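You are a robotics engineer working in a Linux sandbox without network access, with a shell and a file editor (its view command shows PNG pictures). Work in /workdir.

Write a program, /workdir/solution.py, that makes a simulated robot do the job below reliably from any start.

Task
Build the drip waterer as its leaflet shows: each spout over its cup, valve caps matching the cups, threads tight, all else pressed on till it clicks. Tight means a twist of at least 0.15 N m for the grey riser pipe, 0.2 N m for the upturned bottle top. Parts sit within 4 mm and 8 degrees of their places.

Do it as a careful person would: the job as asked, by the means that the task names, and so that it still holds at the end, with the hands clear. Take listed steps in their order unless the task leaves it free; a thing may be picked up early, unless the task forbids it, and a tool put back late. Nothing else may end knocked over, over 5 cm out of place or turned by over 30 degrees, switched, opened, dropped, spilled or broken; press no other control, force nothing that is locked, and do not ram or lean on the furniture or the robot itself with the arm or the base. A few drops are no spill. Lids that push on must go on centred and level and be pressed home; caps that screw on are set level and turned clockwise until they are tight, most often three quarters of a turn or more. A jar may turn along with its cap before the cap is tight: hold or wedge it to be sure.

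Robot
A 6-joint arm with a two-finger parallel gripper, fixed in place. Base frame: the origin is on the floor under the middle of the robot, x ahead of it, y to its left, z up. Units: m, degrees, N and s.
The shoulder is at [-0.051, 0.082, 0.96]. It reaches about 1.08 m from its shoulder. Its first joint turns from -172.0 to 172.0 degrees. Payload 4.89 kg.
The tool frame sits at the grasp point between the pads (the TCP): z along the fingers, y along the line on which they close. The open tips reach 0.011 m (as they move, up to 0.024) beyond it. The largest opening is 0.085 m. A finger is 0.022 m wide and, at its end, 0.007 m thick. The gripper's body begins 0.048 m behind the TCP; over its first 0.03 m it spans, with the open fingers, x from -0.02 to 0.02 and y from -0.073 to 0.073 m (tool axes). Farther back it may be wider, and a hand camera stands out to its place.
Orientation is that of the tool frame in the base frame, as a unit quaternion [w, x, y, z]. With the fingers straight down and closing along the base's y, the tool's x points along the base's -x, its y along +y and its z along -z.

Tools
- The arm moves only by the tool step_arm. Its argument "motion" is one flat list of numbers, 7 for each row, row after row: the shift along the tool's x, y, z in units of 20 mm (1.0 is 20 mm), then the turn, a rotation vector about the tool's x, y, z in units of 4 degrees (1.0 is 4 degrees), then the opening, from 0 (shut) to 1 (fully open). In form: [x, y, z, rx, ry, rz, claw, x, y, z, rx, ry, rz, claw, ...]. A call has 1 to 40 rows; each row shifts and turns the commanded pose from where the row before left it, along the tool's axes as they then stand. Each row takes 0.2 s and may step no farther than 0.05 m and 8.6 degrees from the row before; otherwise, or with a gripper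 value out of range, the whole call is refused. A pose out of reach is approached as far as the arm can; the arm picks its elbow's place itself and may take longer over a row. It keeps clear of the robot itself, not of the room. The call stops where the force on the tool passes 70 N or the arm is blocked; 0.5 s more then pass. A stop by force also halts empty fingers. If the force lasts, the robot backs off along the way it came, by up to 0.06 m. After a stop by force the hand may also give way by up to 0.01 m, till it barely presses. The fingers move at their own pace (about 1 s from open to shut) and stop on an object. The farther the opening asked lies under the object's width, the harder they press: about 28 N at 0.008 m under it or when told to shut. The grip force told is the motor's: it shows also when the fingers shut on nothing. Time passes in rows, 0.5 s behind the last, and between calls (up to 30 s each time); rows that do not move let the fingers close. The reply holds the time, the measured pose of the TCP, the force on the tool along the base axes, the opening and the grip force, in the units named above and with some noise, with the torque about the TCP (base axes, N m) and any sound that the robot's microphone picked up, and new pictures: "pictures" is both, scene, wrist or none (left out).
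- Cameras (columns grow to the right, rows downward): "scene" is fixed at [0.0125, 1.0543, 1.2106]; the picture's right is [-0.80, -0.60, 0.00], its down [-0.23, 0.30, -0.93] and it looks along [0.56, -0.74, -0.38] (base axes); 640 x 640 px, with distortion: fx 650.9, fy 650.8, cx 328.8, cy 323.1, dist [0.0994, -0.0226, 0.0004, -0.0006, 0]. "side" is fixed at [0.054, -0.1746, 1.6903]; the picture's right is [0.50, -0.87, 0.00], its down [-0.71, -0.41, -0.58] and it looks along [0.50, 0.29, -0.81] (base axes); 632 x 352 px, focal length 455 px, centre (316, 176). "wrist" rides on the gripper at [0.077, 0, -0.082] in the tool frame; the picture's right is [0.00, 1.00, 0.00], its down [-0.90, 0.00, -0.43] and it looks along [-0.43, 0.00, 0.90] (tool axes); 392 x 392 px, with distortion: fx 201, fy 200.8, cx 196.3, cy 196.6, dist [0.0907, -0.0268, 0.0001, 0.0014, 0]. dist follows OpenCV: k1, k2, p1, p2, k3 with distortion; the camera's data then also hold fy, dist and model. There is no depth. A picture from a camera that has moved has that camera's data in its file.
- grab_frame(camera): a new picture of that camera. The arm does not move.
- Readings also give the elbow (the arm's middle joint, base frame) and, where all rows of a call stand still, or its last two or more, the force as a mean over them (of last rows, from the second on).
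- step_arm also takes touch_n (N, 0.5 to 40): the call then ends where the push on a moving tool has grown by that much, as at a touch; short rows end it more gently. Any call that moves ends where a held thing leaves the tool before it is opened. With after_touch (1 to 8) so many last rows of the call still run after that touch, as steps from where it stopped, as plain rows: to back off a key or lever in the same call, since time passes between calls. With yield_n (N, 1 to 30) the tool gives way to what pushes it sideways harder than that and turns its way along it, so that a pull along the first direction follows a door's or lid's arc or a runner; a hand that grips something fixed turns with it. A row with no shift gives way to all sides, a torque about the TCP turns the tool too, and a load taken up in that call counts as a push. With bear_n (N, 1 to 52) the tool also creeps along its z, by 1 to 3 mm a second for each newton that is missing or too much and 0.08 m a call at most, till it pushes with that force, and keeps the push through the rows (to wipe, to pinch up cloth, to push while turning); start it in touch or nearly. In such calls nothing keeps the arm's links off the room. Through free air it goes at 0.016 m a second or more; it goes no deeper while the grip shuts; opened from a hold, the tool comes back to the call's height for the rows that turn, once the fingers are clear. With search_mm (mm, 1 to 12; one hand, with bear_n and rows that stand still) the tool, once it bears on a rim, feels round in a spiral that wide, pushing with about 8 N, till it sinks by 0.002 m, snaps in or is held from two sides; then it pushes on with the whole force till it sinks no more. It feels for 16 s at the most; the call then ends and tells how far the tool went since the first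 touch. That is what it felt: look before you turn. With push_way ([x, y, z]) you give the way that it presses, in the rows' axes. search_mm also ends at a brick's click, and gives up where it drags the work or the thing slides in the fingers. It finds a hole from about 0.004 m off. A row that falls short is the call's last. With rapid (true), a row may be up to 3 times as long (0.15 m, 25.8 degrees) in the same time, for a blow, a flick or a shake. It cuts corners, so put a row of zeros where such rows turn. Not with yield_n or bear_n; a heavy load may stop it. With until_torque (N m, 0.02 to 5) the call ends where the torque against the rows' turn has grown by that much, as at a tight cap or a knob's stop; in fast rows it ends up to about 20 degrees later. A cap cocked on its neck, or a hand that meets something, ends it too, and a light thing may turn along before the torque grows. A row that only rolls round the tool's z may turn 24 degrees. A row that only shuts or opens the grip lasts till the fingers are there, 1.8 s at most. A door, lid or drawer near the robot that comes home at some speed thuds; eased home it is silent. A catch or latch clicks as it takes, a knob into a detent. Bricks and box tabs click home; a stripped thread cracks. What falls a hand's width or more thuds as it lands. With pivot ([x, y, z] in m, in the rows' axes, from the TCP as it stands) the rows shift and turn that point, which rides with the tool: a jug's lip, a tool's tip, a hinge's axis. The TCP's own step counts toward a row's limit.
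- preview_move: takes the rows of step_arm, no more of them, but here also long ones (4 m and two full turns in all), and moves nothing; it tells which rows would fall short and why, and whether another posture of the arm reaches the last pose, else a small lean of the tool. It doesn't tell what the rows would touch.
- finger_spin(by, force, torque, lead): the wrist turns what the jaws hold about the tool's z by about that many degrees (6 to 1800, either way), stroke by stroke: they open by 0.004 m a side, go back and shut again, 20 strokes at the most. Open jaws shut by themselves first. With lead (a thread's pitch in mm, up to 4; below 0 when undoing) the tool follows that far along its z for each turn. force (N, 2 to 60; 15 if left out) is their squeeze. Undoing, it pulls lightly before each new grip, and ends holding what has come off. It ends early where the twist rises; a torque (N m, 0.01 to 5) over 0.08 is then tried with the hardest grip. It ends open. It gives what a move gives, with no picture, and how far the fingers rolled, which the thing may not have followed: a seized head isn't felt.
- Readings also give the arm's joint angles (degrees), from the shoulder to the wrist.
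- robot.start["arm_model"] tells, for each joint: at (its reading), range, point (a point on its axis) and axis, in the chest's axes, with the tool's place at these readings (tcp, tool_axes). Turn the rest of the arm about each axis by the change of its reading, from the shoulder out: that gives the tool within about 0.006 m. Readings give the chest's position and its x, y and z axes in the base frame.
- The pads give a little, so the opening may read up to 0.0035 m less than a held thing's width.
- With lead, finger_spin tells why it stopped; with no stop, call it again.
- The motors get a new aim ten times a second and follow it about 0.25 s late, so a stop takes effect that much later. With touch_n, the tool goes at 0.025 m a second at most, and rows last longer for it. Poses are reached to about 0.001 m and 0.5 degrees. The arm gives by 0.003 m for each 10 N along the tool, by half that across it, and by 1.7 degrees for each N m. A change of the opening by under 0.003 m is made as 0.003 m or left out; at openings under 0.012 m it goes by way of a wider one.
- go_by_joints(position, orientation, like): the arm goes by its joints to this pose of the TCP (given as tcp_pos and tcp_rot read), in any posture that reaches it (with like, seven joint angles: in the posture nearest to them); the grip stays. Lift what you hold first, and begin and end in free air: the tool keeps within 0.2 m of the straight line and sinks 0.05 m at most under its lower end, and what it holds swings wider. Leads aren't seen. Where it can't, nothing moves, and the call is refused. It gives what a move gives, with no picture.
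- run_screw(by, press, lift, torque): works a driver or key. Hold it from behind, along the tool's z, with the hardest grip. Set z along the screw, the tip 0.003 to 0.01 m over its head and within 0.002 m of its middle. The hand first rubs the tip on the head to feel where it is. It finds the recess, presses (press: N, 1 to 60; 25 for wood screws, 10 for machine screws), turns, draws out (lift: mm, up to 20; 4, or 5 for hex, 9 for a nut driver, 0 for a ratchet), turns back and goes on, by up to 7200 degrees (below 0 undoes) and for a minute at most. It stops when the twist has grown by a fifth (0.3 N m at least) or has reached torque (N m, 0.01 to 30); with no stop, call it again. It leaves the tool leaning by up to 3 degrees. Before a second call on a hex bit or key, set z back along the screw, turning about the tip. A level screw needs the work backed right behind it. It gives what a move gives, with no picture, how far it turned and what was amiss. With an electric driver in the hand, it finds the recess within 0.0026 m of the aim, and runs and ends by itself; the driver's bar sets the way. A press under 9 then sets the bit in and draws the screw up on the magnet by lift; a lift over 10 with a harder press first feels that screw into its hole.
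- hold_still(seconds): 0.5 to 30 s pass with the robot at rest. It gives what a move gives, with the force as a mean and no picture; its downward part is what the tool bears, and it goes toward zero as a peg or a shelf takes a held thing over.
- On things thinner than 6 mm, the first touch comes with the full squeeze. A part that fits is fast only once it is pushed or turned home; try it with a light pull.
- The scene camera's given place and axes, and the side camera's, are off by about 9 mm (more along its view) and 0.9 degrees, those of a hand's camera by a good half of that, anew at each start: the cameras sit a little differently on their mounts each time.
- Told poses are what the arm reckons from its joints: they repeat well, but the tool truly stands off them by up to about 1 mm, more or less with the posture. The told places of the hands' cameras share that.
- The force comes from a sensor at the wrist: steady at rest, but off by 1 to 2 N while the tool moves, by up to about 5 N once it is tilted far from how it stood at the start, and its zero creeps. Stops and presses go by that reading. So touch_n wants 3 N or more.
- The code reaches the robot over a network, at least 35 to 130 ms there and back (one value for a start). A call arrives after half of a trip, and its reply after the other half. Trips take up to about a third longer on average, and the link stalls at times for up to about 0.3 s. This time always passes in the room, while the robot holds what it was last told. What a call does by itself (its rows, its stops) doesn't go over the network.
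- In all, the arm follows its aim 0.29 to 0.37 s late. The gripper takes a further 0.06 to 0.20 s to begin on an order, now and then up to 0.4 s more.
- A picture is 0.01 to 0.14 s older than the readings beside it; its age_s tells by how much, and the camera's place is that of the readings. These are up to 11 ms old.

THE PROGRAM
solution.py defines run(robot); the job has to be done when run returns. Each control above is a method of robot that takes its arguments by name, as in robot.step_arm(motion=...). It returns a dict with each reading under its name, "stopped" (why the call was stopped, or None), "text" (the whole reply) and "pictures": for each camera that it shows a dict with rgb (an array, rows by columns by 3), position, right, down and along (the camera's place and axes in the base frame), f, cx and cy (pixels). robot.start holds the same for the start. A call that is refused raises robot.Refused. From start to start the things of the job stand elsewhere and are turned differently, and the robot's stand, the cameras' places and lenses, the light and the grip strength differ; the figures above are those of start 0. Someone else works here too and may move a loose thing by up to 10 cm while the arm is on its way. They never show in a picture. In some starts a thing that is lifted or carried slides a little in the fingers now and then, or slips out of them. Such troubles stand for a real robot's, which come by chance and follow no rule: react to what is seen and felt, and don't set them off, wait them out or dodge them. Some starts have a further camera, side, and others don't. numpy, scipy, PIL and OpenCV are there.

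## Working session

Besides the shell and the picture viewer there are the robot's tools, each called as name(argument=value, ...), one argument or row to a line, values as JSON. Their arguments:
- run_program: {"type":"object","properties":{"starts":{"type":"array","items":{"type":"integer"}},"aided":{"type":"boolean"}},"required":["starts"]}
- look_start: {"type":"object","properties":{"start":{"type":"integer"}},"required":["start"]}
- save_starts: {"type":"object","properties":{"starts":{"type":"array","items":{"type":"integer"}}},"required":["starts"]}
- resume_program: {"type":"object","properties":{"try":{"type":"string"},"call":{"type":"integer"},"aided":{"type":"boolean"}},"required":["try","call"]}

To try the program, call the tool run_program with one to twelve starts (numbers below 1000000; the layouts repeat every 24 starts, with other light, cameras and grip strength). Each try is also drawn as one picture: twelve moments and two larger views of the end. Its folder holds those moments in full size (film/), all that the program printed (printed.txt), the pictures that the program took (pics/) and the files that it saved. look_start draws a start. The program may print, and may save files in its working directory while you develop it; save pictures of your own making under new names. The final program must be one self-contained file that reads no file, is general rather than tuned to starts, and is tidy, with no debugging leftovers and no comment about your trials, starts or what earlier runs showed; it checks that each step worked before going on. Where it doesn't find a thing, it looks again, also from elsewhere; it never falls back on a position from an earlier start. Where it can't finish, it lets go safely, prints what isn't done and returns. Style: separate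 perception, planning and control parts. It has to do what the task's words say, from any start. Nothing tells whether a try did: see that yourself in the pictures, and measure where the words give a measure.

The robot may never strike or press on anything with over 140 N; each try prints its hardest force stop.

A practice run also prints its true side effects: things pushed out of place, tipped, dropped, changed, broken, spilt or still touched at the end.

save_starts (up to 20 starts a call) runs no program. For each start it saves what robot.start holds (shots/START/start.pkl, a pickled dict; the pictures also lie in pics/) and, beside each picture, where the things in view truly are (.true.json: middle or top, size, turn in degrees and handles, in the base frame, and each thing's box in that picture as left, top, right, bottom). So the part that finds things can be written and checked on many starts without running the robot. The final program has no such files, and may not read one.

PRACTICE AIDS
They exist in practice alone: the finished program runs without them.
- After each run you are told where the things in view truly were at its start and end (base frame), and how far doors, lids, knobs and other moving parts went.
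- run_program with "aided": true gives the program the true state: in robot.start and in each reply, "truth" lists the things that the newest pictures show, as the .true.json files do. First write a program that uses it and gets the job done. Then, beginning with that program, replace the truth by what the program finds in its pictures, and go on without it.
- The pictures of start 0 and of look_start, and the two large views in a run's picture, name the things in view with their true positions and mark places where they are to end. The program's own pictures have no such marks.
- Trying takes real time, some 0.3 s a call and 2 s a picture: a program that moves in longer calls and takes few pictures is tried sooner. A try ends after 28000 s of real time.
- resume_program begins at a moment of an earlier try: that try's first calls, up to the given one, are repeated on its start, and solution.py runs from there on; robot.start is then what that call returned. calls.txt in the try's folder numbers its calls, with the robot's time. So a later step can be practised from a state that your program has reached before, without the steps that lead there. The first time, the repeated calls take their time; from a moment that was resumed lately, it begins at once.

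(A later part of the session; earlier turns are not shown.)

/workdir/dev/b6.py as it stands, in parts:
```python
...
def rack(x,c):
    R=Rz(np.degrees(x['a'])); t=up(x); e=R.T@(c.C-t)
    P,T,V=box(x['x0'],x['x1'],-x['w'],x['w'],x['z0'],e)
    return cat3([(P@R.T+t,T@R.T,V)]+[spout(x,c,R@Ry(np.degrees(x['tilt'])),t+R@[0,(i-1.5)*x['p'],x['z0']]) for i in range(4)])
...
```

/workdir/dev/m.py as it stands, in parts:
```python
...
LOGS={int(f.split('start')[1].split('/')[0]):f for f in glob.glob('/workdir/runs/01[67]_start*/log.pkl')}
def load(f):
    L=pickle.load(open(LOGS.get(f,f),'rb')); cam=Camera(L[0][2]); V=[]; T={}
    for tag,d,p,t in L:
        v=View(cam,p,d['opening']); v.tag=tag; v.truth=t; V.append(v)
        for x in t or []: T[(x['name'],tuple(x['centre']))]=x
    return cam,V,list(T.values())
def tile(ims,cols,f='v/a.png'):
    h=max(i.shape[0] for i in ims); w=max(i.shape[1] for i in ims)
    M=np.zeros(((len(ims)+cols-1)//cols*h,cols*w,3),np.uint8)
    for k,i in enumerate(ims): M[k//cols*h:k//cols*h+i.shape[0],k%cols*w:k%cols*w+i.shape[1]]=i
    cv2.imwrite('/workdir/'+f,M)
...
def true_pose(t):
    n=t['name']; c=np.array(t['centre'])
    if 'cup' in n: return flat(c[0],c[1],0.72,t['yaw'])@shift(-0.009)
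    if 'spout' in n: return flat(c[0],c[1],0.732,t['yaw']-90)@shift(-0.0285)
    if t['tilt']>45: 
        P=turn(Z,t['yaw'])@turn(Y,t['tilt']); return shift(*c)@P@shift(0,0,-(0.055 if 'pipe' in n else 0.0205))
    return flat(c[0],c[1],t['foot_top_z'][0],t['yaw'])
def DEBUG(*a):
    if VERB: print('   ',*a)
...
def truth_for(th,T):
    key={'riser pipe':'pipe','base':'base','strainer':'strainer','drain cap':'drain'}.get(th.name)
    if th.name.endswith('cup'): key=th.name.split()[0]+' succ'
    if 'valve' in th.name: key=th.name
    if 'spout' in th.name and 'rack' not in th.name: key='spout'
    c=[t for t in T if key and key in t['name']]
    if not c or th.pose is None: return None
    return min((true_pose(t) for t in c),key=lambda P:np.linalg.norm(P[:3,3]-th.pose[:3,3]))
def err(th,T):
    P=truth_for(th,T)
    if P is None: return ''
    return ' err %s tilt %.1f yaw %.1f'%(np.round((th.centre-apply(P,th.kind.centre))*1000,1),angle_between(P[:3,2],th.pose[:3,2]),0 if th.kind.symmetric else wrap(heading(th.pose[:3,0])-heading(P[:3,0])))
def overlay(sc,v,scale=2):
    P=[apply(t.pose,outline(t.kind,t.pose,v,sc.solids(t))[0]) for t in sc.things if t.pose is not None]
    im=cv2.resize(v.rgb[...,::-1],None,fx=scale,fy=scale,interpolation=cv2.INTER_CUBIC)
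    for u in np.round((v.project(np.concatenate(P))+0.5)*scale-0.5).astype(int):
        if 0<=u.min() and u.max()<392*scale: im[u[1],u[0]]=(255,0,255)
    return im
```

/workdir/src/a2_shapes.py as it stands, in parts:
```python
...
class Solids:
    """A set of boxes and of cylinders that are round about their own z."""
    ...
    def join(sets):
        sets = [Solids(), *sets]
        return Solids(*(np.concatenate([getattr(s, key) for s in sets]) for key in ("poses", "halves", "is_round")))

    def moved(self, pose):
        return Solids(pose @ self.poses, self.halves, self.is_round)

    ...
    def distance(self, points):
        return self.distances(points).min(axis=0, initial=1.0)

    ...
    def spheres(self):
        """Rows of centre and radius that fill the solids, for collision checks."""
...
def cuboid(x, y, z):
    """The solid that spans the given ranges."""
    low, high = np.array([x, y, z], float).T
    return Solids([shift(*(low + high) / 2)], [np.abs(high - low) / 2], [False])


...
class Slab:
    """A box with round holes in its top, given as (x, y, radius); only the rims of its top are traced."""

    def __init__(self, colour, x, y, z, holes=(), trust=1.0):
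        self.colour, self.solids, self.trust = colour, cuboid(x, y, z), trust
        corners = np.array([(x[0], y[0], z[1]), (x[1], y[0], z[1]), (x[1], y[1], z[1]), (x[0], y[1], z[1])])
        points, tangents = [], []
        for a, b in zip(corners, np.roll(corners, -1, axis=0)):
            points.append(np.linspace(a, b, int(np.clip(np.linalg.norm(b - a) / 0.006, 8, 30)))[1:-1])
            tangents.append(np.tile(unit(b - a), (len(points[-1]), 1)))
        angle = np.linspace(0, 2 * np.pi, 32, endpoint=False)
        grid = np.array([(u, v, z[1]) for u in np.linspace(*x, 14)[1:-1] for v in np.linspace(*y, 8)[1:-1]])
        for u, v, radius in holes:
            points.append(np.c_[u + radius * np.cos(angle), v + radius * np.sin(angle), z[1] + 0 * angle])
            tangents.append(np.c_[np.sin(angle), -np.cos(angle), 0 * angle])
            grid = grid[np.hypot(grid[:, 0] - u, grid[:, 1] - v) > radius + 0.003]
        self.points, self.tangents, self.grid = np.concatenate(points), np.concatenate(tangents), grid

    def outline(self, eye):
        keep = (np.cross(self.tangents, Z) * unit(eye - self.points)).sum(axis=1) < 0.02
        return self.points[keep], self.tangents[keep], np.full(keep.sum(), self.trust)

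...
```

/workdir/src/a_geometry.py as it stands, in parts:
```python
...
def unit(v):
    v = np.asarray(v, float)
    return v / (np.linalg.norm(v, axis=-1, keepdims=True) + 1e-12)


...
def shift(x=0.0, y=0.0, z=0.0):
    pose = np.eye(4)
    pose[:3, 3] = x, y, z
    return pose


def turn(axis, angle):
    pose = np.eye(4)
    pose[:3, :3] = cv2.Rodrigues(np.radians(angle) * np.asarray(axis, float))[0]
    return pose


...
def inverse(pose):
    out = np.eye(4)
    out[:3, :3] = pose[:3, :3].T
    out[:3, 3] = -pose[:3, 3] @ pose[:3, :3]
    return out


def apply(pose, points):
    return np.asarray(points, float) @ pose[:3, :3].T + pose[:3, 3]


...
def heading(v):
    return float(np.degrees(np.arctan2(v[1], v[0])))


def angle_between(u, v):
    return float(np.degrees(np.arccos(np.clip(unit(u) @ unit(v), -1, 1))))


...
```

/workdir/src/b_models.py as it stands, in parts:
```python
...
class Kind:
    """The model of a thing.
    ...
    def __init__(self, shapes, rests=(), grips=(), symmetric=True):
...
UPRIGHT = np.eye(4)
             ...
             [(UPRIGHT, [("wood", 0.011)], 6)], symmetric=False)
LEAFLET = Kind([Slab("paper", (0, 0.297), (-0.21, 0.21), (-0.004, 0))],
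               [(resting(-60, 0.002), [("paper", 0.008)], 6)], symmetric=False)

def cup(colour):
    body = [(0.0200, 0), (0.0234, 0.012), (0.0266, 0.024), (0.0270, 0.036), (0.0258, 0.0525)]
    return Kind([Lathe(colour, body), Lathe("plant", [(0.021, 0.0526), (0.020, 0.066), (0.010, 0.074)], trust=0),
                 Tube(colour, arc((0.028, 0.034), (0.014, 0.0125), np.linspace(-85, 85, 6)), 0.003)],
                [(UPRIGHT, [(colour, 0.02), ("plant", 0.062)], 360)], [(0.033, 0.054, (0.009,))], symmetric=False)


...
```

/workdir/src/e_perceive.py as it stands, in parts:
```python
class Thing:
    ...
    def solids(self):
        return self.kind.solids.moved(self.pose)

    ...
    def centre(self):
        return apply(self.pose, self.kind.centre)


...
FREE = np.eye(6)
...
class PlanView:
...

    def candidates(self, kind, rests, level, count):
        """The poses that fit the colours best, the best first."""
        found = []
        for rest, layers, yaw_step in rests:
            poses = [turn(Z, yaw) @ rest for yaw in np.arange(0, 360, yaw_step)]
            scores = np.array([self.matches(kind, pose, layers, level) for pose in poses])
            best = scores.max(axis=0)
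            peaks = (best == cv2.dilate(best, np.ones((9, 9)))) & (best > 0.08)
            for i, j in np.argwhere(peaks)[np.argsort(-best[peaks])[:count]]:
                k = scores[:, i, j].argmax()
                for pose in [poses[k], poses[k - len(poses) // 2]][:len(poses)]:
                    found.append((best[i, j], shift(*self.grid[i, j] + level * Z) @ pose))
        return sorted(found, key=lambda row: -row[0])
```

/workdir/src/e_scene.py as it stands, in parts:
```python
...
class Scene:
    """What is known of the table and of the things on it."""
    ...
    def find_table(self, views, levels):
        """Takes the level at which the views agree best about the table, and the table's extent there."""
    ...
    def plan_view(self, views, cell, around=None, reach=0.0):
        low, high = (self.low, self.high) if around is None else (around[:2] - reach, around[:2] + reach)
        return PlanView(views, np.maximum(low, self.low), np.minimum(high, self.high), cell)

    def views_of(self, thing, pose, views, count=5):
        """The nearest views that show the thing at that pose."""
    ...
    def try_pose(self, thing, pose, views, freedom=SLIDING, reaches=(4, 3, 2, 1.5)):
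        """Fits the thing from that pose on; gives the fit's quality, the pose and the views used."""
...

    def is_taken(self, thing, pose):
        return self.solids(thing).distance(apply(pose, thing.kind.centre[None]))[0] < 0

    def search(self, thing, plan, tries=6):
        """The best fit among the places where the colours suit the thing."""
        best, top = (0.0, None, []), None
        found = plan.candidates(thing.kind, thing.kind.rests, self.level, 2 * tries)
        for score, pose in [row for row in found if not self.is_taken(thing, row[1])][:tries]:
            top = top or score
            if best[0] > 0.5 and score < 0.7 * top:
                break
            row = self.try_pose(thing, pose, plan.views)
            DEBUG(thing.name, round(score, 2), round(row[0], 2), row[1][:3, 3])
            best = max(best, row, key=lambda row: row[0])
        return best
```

```bash
cd /workdir; cat >> src/e_scene.py <<'E'

    def settle(self, thing, row, least=0.25):
        quality, pose, views = row
        if quality > least:
            thing.pose, thing.views = pose, views
        return quality > least

    def find_spouts(self, views):
        """The spouts stand on the pegs of the rack, which looks the same from either side without them."""
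        spouts = [part for part in self.parts if part.kind is SPOUT]
        middle = shift(*RACK.centre[:2])
        racks = [self.rack.pose @ middle @ turn(Z, yaw) @ inverse(middle) for yaw in (0, 180)]
        rows = [[self.try_pose(spouts[0], rack @ shift(0, y, RACK_TOP), views) for y in RACK_PEGS] for rack in racks]
        side = np.argmax([sum(row[0] for row in pegs) for pegs in rows])
        DEBUG([[round(r[0],2) for r in p] for p in rows])
        self.rack.pose = racks[side]
        for spout, row in zip(spouts, rows[side]):
            self.settle(spout, row, 0.15)
E
cat > dev/q9.py <<'E'
exec(open('/workdir/dev/m.py').read())
VERB='-v' in sys.argv
def survey(s):
    cam,V,T=load(s); sc=Scene(); t0=time.time()
    U=[v for v in V if v.tag!='cal']
    sc.find_table(U,np.arange(0.7,0.76,0.01))
    q,P,W=sc.search(sc.base,sc.plan_view(U,0.006),2)
    P=fit(BASE,P,W,Solids(),LEVEL,(10,8,6,4,3,2,1.5),calibrate=True)
    W=sc.views_of(sc.base,P,V,12)
    sc.base.pose=fit(BASE,P,W,Solids(),LEVEL,(6,4,3,2,1.5,1.5),calibrate=True)
    sc.find_table(V,[sc.base.pose[2,3]])
    coarse=sc.plan_view(V,0.006); fine=sc.plan_view(V,0.003); out=[]
    for th in [sc.leaflet,sc.rack,sc.block]+sorted([p for p in sc.parts if p.kind is not SPOUT],key=lambda p:-p.kind.radius):
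        t1=time.time(); row=sc.search(th,coarse if th.kind.radius>0.05 else fine); sc.settle(th,row)
        e=err(th,T)
        if VERB: print(th.name,round(row[0],2),e,round(time.time()-t1,1))
        out.append('%s %.2f'%(th.name[:3]+th.name[-3:],row[0]))
        P=truth_for(th,T)
        if P is not None and (np.linalg.norm(th.centre-apply(P,th.kind.centre))>0.0025 or (not th.kind.symmetric and gap(P,th.pose)[1]>6) or angle_between(P[:3,2],th.pose[:3,2])>5): out[-1]+=e
        if th is sc.rack:
            sc.find_spouts(V)
            if VERB: print([err(p,T) for p in sc.parts if p.kind is SPOUT])
    print(s,', '.join(out),round(time.time()-t0,1))
    return sc,V,T
if __name__=='__main__':
  ims=[]
  for s in [int(a) for a in sys.argv[1:] if a.isdigit()] or sorted(LOGS):
    sc,V,T=survey(s)
    ims+=[overlay(sc,V[k]) for k in (5,7)]
  tile(ims[:4],2)
E
python dev/q9.py 56 53 -v
```

```text
    base 0.54 0.67 [0.7017 0.2557 0.73  ]
    base 0.54 0.16 [0.7018 0.2509 0.73  ]
    leaflet 0.89 0.42 [1.0307 0.1464 0.7215]
    leaflet 0.89 0.18 [0.8781 0.1482 0.7215]
    leaflet 0.84 0.44 [1.0314 0.0098 0.7215]
    leaflet 0.84 0.18 [0.8782 0.0242 0.7215]
    leaflet 0.83 0.43 [ 1.03   -0.0698  0.7215]
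    leaflet 0.83 0.15 [ 0.8745 -0.0664  0.7215]
leaflet 0.44  0.4
    spout rack 0.92 0.84 [ 0.8318 -0.1312  0.7195]
    spout rack 0.92 0.84 [ 0.8378 -0.0615  0.7195]
spout rack 0.84  0.2
    [[np.float64(0.67), np.float64(0.72), np.float64(0.76), np.float64(0.77)], [np.float64(0.23), np.float64(0.23), np.float64(0.21), np.float64(0.19)]]
[' err [-0.   0.9 -0.5] tilt 0.0 yaw -1.5', ' err [-0.6 -0.1 -0.5] tilt 0.0 yaw -0.7', ' err [-0.7  0.3 -0.5] tilt 0.0 yaw -0.0', ' err [-0.3  0.3 -0.5] tilt 0.0 yaw 0.0']
    block 0.72 0.32 [ 0.7526 -0.0475  0.7195]
    block 0.72 0.29 [ 0.7416 -0.1287  0.7195]
    block 0.69 0.31 [ 0.9365 -0.0651  0.7195]
    block 0.69 0.27 [ 0.9168 -0.1491  0.7195]
    block 0.6 0.44 [0.7701 0.6355 0.7195]
    block 0.6 0.23 [0.7704 0.5437 0.7195]
block 0.44  0.4
    bottle top 0.59 0.64 [0.7698 0.5581 0.7315]
    bottle top 0.49 0.1 [0.9113 0.8986 0.748 ]
    bottle top 0.49 0.1 [0.9063 0.7695 0.748 ]
    bottle top 0.45 0.15 [0.5505 0.6984 0.7315]
    bottle top 0.45 0.12 [0.5484 0.7703 0.748 ]
    bottle top 0.45 0.12 [0.5542 0.6463 0.748 ]
bottle top 0.64  0.5
    riser pipe 0.75 0.64 [0.5866 0.6072 0.737 ]
    riser pipe 0.75 0.47 [0.5857 0.4995 0.737 ]
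    riser pipe 0.7 0.2 [1.0183 0.1979 0.737 ]
    riser pipe 0.7 0.18 [1.0199 0.3166 0.737 ]
    riser pipe 0.69 0.23 [0.9419 0.8234 0.737 ]
    riser pipe 0.69 0.24 [1.0368 0.8607 0.737 ]
riser pipe 0.64  err [-0.8  0.2 -0.6] tilt 0.5 yaw 0.0 0.4
    red cup 0.53 0.65 [0.5237 0.1719 0.7195]
red cup 0.65  err [-0.6  0.9 -0.5] tilt 0.0 yaw 1.0 0.2
    yellow cup 0.44 0.63 [0.6789 0.6499 0.7195]
yellow cup 0.63  err [ 0.3  1.  -0.5] tilt 0.0 yaw -1.7 0.2
    blue cup 0.51 0.62 [ 0.5009 -0.0603  0.7195]
blue cup 0.62  err [-1.3  0.7 -0.5] tilt 0.0 yaw -2.4 0.1
    white cup 0.51 0.62 [0.4951 0.5289 0.7195]
    white cup 0.4 0.17 [0.9438 0.8404 0.7195]
    white cup 0.36 0.33 [0.8346 0.3499 0.7195]
white cup 0.62  err [-0.8  1.1 -0.5] tilt 0.0 yaw 1.1 0.3
    lid 0.97 0.81 [0.5544 0.7202 0.7195]
lid 0.81  0.2
    strainer 0.82 0.64 [0.5463 0.4477 0.7195]
strainer 0.64  err [-0.7  0.7 -0.5] tilt 0.0 yaw 0.0 0.4
    red valve cap 0.94 0.78 [0.9026 0.2253 0.7195]
red valve cap 0.78  err [-0.4  1.3 -0.5] tilt 0.0 yaw 0.0 0.2
    yellow valve cap 0.92 0.76 [0.5167 0.0466 0.7195]
yellow valve cap 0.76  err [ 0.7  0.6 -0.5] tilt 0.0 yaw 0.0 0.1
    blue valve cap 0.93 0.86 [0.5048 0.3925 0.7195]
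blue valve cap 0.86  err [-0.2  0.5 -0.5] tilt 0.0 yaw 0.0 0.1
    white valve cap 0.95 0.81 [0.5771 0.251  0.7195]
white valve cap 0.81  err [ 0.1  1.  -0.5] tilt 0.0 yaw 0.0 0.1
    drain cap 0.82 0.74 [0.5884 0.4413 0.7195]
    drain cap 0.64 0.52 [0.7276 0.6225 0.7195]
    drain cap 0.59 0.35 [0.8468 0.3681 0.7195]
drain cap 0.74  err [-0.6  1.3 -0.5] tilt 0.0 yaw 0.0 0.1
56 lealet 0.44, spoack 0.84, bloock 0.44, bottop 0.64, risipe 0.64, redcup 0.65, yelcup 0.63, blucup 0.62, whicup 0.62, lidlid 0.81, strner 0.64, redcap 0.78, yelcap 0.76, blucap 0.86, whicap 0.81, dracap 0.74 5.9
    base 0.56 0.59 [0.6645 0.2503 0.73  ]
    base 0.56 0.17 [0.6639 0.2478 0.73  ]
    leaflet 0.71 0.37 [0.6183 0.8705 0.7217]
    leaflet 0.71 0.08 [0.6445 0.7191 0.7217]
    leaflet 0.67 0.56 [0.7627 0.87   0.7217]
    leaflet 0.67 0.17 [0.7601 0.7177 0.7217]
    leaflet 0.65 0.13 [ 0.3657 -0.1577  0.7217]
    leaflet 0.65 0.02 [ 0.5139 -0.1627  0.7217]
leaflet 0.56  0.3
    spout rack 0.91 0.86 [ 0.7879 -0.1428  0.7197]
    spout rack 0.91 0.86 [ 0.7927 -0.0729  0.7197]
spout rack 0.86  0.2
    [[np.float64(0.72), np.float64(0.69), np.float64(0.76), np.float64(0.8)], [np.float64(0.24), np.float64(0.2), np.float64(0.2), np.float64(0.23)]]
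[' err [-1.1 -2.1 -0.3] tilt 0.0 yaw -0.9', ' err [-1.  -2.1 -0.3] tilt 0.0 yaw -0.8', ' err [-1.2 -1.9 -0.3] tilt 0.0 yaw 0.0', ' err [-1.1 -2.1 -0.3] tilt 0.0 yaw -0.0']
    block 0.73 0.31 [ 0.7185 -0.0619  0.7197]
    block 0.73 0.27 [ 0.696  -0.1407  0.7197]
    block 0.68 0.32 [ 0.8882 -0.0738  0.7197]
    block 0.68 0.35 [ 0.8725 -0.1525  0.7197]
    block 0.6 0.35 [ 0.6992 -0.1334  0.7197]
    block 0.6 0.37 [ 0.7806 -0.1387  0.7197]
block 0.37  0.4
    bottle top 0.88 0.49 [0.6642 0.6045 0.7482]
    bottle top 0.88 0.42 [0.7046 0.4806 0.7482]
    bottle top 0.46 0.25 [0.6749 0.5399 0.7317]
    bottle top 0.46 0.14 [0.5439 0.6833 0.7317]
    bottle top 0.45 0.12 [0.5544 0.6049 0.7482]
    bottle top 0.45 0.14 [0.5487 0.7232 0.7482]
bottle top 0.49  0.4
    riser pipe 0.83 0.68 [0.5691 0.5213 0.7372]
    riser pipe 0.83 0.4 [0.6226 0.616  0.7372]
    riser pipe 0.67 0.08 [0.9604 0.8636 0.7197]
    riser pipe 0.66 0.36 [0.7709 0.3402 0.7372]
    riser pipe 0.66 0.38 [0.8765 0.3419 0.7372]
    riser pipe 0.65 0.34 [0.7679 0.5997 0.7372]
riser pipe 0.68  err [-1.3 -1.1 -0.4] tilt 0.4 yaw 0.0 0.4
    red cup 0.49 0.65 [ 0.5372 -0.0187  0.7197]
red cup 0.65  err [-1.4 -0.5 -0.3] tilt 0.0 yaw -0.2 0.2
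    yellow cup 0.53 0.6 [0.4509 0.5998 0.7197]
yellow cup 0.6  err [-1.4 -0.5 -0.3] tilt 0.0 yaw 0.1 0.1
    blue cup 0.5 0.66 [0.4889 0.14   0.7197]
blue cup 0.66  err [-1.4 -1.  -0.3] tilt 0.0 yaw -2.4 0.1
    white cup 0.54 0.64 [0.4552 0.2932 0.7197]
white cup 0.64  err [-0.9 -0.7 -0.3] tilt 0.0 yaw 0.8 0.1
    lid 0.99 0.82 [0.5516 0.7013 0.7197]
lid 0.82  0.2
    strainer 0.83 0.6 [0.6729 0.6374 0.7197]
strainer 0.6  err [-0.1 -0.6 -4.3] tilt 0.0 yaw 0.0 0.4
    red valve cap 0.96 0.82 [0.5368 0.3409 0.7197]
red valve cap 0.82  err [-0.2 -1.1 -0.3] tilt 0.0 yaw 0.0 0.2
    yellow valve cap 0.93 0.76 [0.4853 0.4745 0.7197]
yellow valve cap 0.76  err [-0.7 -0.5 -0.3] tilt 0.0 yaw 0.0 0.1
    blue valve cap 0.93 0.84 [0.5298 0.4149 0.7197]
blue valve cap 0.84  err [-0.2 -1.1 -0.3] tilt 0.0 yaw 0.0 0.1
    white valve cap 0.93 0.71 [0.4462 0.4052 0.7197]
    white valve cap 0.66 0.12 [0.8618 0.8099 0.7197]
white valve cap 0.71  err [ 0.2 -0.8 -0.3] tilt 0.0 yaw 0.0 0.1
    drain cap 0.75 0.82 [0.5384 0.2115 0.7197]
    drain cap 0.61 0.32 [0.7936 0.5547 0.7197]
    drain cap 0.61 0.43 [0.7994 0.5892 0.7197]
    drain cap 0.59 0.32 [0.7979 0.3649 0.7197]
drain cap 0.82  err [-0.6 -0.5 -0.3] tilt 0.0 yaw 0.0 0.2
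53 lealet 0.56, spoack 0.86, bloock 0.37, bottop 0.49, risipe 0.68, redcup 0.65, yelcup 0.60, blucup 0.66, whicup 0.64, lidlid 0.82, strner 0.60 err [-0.1 -0.6 -4.3] tilt 0.0 yaw 0.0, redcap 0.82, yelcap 0.76, blucap 0.84, whicap 0.71, dracap 0.82 5.7
```

View /workdir/v/a.png

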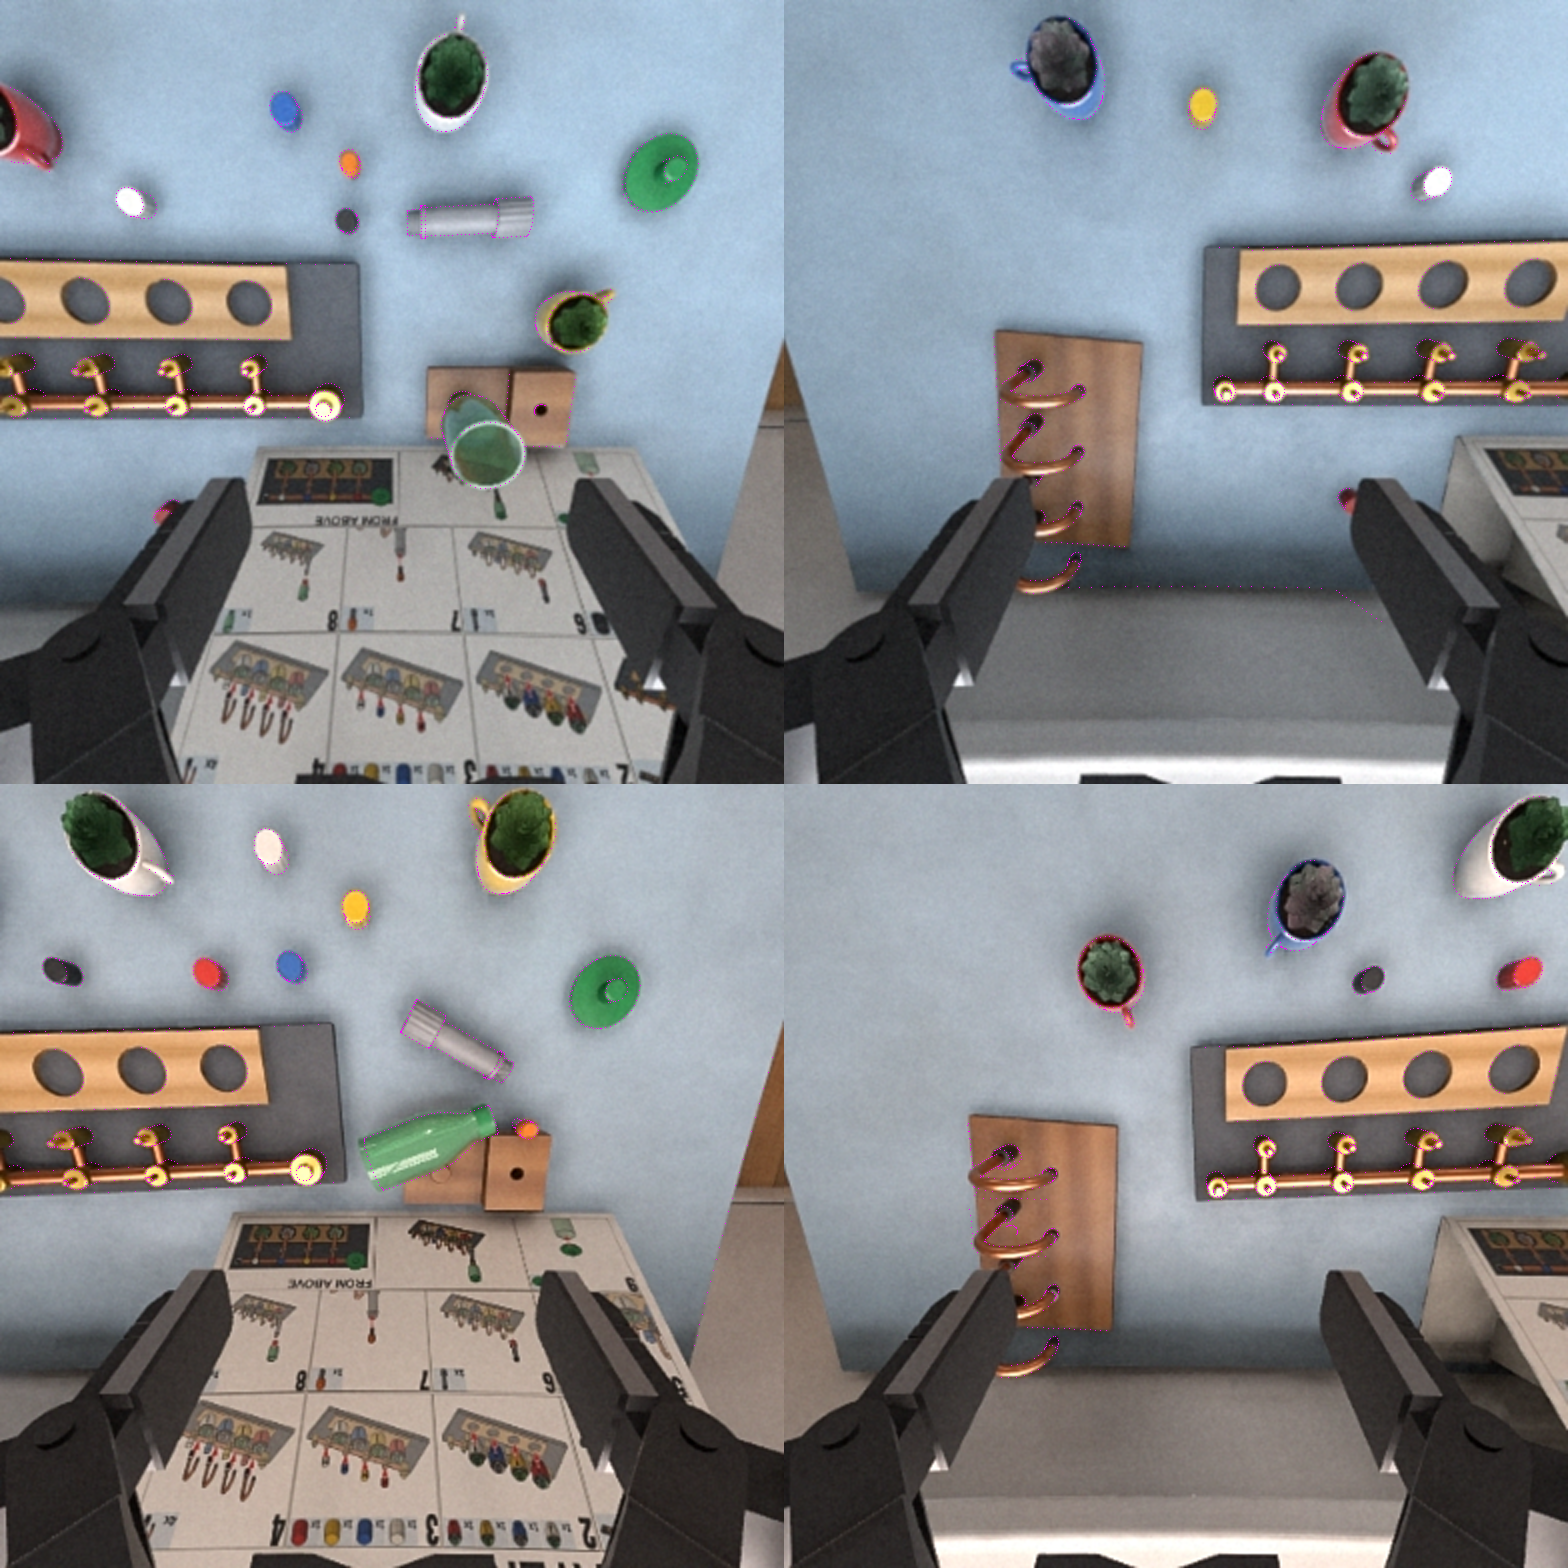

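```bash
cd /workdir; python - <<'E'
s=open('src/a2_shapes.py').read()
s=s.replace('''    def __init__(self, colour, x, y, z, holes=(), trust=1.0):
        self.colour, self.solids, self.trust = colour, cuboid(x, y, z), trust
''','''    def __init__(self, colour, x, y, z, holes=(), trust=1.0, lean=0):
        pose = turn(Y, -lean)
        self.colour, self.solids, self.trust, self.up = colour, cuboid(x, y, z).moved(pose), trust, pose[:3, 2]
''').replace("self.points, self.tangents, self.grid = np.concatenate(points), np.concatenate(tangents), grid","self.points, self.tangents = apply(pose, np.concatenate(points)), apply(pose, np.concatenate(tangents))\n        self.grid = apply(pose, grid)").replace("np.cross(self.tangents, Z)","np.cross(self.tangents, self.up)")
open('src/a2_shapes.py','w').write(s)
s=open('src/b_models.py').read()
old=s[s.index('LEAFLET = '):s.index('\n\ndef cup(')]
s=s.replace(old,'''LEAFLET = Kind([Slab("paper", (0.002, 0.299), (-0.21, 0.21), (-0.004, 0), lean=60),
                *(Slab("paper", (x, 0.15), (-0.21, 0.21), (0, 1.6 * x), trust=0) for x in (0.004, 0.04, 0.08, 0.115))],
               [(UPRIGHT, [("paper", 0.002)], 6)], symmetric=False)
''')
open('src/b_models.py','w').write(s)
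s=open('src/e_perceive.py').read()
s=s.replace('def candidates(self, kind, rests, level, count):','def candidates(self, kind, rests, level, taken, count):').replace('''            best = scores.max(axis=0)
''','''            best = scores.max(axis=0)
            cells = best > 0.08
            best[cells] *= taken.distance(self.grid[cells] + (level + 0.004) * Z) > 0.002
''')
open('src/e_perceive.py','w').write(s)
s=open('src/e_scene.py').read()
old=s[s.index('    def is_taken'):s.index('    def settle')]
s=s.replace(old,'''    def search(self, thing, plan, tries=6):
        """The best fit among the places where the colours suit the thing."""
        best, found = (0.0, None, []), plan.candidates(thing.kind, thing.kind.rests, self.level, self.solids(thing), tries)
        for score, pose in found[:tries]:
            if best[0] > 0.5 and score < 0.75 * found[0][0]:
                break
            row = self.try_pose(thing, pose, plan.views)
            DEBUG(thing.name, round(score, 2), round(row[0], 2), row[1][:3, 3])
            best = max(best, row, key=lambda row: row[0])
        return best

    def propped(self, thing, row, views):
        """The fit of a part that may lean on a neighbour: a leaning pose counts only if it is clearly better."""
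        quality, pose, _ = row
        if pose is None or self.solids(thing).distance(apply(pose, thing.kind.spheres[:, :3])).min() > thing.kind.radius / 2 + 0.005:
            return row
        centre, axis = shift(*apply(pose, thing.kind.centre)), pose[:3, 2]
        hinges = [X, Y] if abs(axis[2]) > 0.7 else [unit(np.cross(axis, Z))]
        starts = [pose] + [centre @ shift(z=0.15 * thing.kind.radius) @ turn(hinge, lean) @ inverse(centre) @ pose
                           for hinge in hinges for lean in (-14, 14)]
        rows = [self.try_pose(thing, start, views, FREE, (6, 5, 4, 3, 2, 1.5)) for start in starts]
        DEBUG('propped',thing.name,round(quality,2),[(round(r[0],2),round(angle_between(r[1][:3,2],Z),1)) for r in rows])
        best = max(rows, key=lambda row: row[0])
        return best if best[0] > quality + 0.04 else row

''')
open('src/e_scene.py','w').write(s)
s=open('dev/q9.py').read()
s=s.replace("; sc.settle(th,row)","\n        if th in sc.parts: row=sc.propped(th,row,V)\n        sc.settle(th,row)")
s=s.replace("out.append('%s %.2f'%(th.name[:3]+th.name[-3:],row[0]))","out.append('%s %d'%(th.name[:3]+th.name[-1:],row[0]*100)+(' t%d'%angle_between(th.pose[:3,2],Z) if th.pose is not None and th.pose[2,2]<.999 else ''))\n        if th is sc.leaflet: out[-1]+=' %s %.1f'%((th.pose[:2,3]-sc.high).round(3),heading(th.pose[:3,0]))")
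s=s.replace("ims+=[overlay(sc,V[k]) for k in (5,7)]\n  tile(ims[:4],2)","ims+=[overlay(sc,V[5],2)[150:650,200:720]]\n  tile(ims[:9],3)")
open('dev/q9.py','w').write(s)
s=open('dev/m.py').read()
s=s.replace("if t['tilt']>45: ","if t['tilt']>4: ")
open('dev/m.py','w').write(s)
E
python dev/q9.py
```

```text
50 leat 33 [ 0.001 -0.339] -175.7, spok 82, blok 85, botp 81 t90, rise 70 t92, redp 68, yelp 70, blup 63, whip 67, lidd 80, strr 53 t84 err [-1.  -1.1 -2.5] tilt 98.2 yaw 0.0, redp 81, yelp 79, blup 78, whip 67, drap 81 6.9
51 leat 44 [-0.219 -0.333] -0.5, spok 78, blok 77, botp 82 t90, rise 53 t92, redp 38 err [4.2 3.2 0.6] tilt 0.0 yaw 12.5, yelp 68 t4, blup 56, whip 50, lidd 72, strr 57, redp 67, yelp 72, blup 75, whip 62, drap 51 7.2
53 leat 31 [-0.163 -0.337] -0.8, spok 85, blok 29, botp 79 t89, rise 68 t92, redp 65, yelp 59, blup 66, whip 63, lidd 81, strr 66 t14 err [ 1.5 -0.3 -1. ] tilt 14.7 yaw 0.0, redp 82, yelp 75, blup 83, whip 71, drap 81 7.5
56 leat 35 [-0.149 -0.328] -1.1, spok 84, blok 44, botp 15, rise 63 t92, redp 64, yelp 63, blup 61, whip 62, lidd 81, strr 64, redp 77, yelp 75, blup 85, whip 80, drap 73 7.5
57 leat 36 [ 0.004 -0.342] -176.9, spok 85, blok 79, botp 76 t90, rise 61 t92, redp 62, yelp 59, blup 64, whip 55, lidd 78, strr 55, redp 80, yelp 76, blup 81, whip 75, drap 78 6.6
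58 leat 28 [-0.15  -0.351] -0.9, spok 82, blok 84, botp 69 t96, rise 26 t92 err [208.2 370.8   0.2] tilt 29.7 yaw 0.0, redp 64, yelp 60, blup 62, whip 60, lidd 82, strr 74 t2 err [-0.3  0.  -3. ] tilt 2.9 yaw 0.0, redp 83, yelp 78, blup 84, whip 66, drap 64 7.3
63 leat 37 [-0.147 -0.357] 1.6, spok 78, blok 37, botp 14, rise 60 t92 err [-2.3 -1.2  0.1] tilt 0.3 yaw 0.0, redp 60, yelp 51, blup 51 err [-1.8 -3.4  0.2] tilt 0.0 yaw -30.0, whip 48, lidd 79, strr 52, redp 68, yelp 70, blup 79, whip 72, drap 61 7.6
64 leat 27 [ 0.003 -0.341] -176.9, spok 81, blok 46, botp 39 t90, rise 59 t92, redp 63, yelp 61, blup 68, whip 53, lidd 82, strr 58, redp 82, yelp 77, blup 85, whip 74, drap 76 7.1
65 leat 31 [-0.15 -0.22] -1.7, spok 83, blok 76, botp 76 t90, rise 59 t92, redp 63, yelp 57, blup 58, whip 57, lidd 79, strr 63, redp 77, yelp 74, blup 80, whip 74, drap 63 6.9
66 leat 31 [-0.15  -0.345] -1.8, spok 81, blok 44, botp 31 t100, rise 68 t92, redp 71, yelp 63, blup 69, whip 61, lidd 83, strr 59, redp 85, yelp 77, blup 88, whip 79, drap 80 7.6
67 leat 28 [-0.152 -0.208] -2.7, spok 85, blok 80, botp 81 t90, rise 60 t92, redp 64, yelp 47, blup 65, whip 55, lidd 77, strr 73 t2 err [-11.7   5.3 -16.1] tilt 85.1 yaw 0.0, redp 75 t3 err [-0.5  0.7 -3.1] tilt 3.1 yaw 0.0, yelp 77, blup 81, whip 73, drap 74 7.3
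68 leat 61 [-0.211 -0.337] -0.0, spok 83, blok 77, botp 77 t89, rise 66 t92, redp 62, yelp 65, blup 67, whip 60, lidd 76, strr 65, redp 84, yelp 76, blup 85, whip 72, drap 63 t18 err [510.9 199.2 -11.9] tilt 18.2 yaw 0.0 6.8
69 leat 38 [ 0.008 -0.262] 177.9, spok 80, blok 49, botp 78 t101, rise 47 t92 err [ 0.6 -2.6 -0.1] tilt 2.1 yaw 0.0, redp 66, yelp 54, blup 63, whip 55, lidd 82, strr 53, redp 76, yelp 74, blup 83, whip 73, drap 57 7.9
71 leat 34 [ 0.002 -0.34 ] 178.0, spok 81, blok 77, botp 84 t90, rise 61 t92, redp 61, yelp 62, blup 55, whip 55, lidd 79, strr 25 t84 err [-5.4 14.3 -0.7] tilt 159.5 yaw 0.0, redp 76, yelp 73, blup 78, whip 74, drap 68 6.3
```

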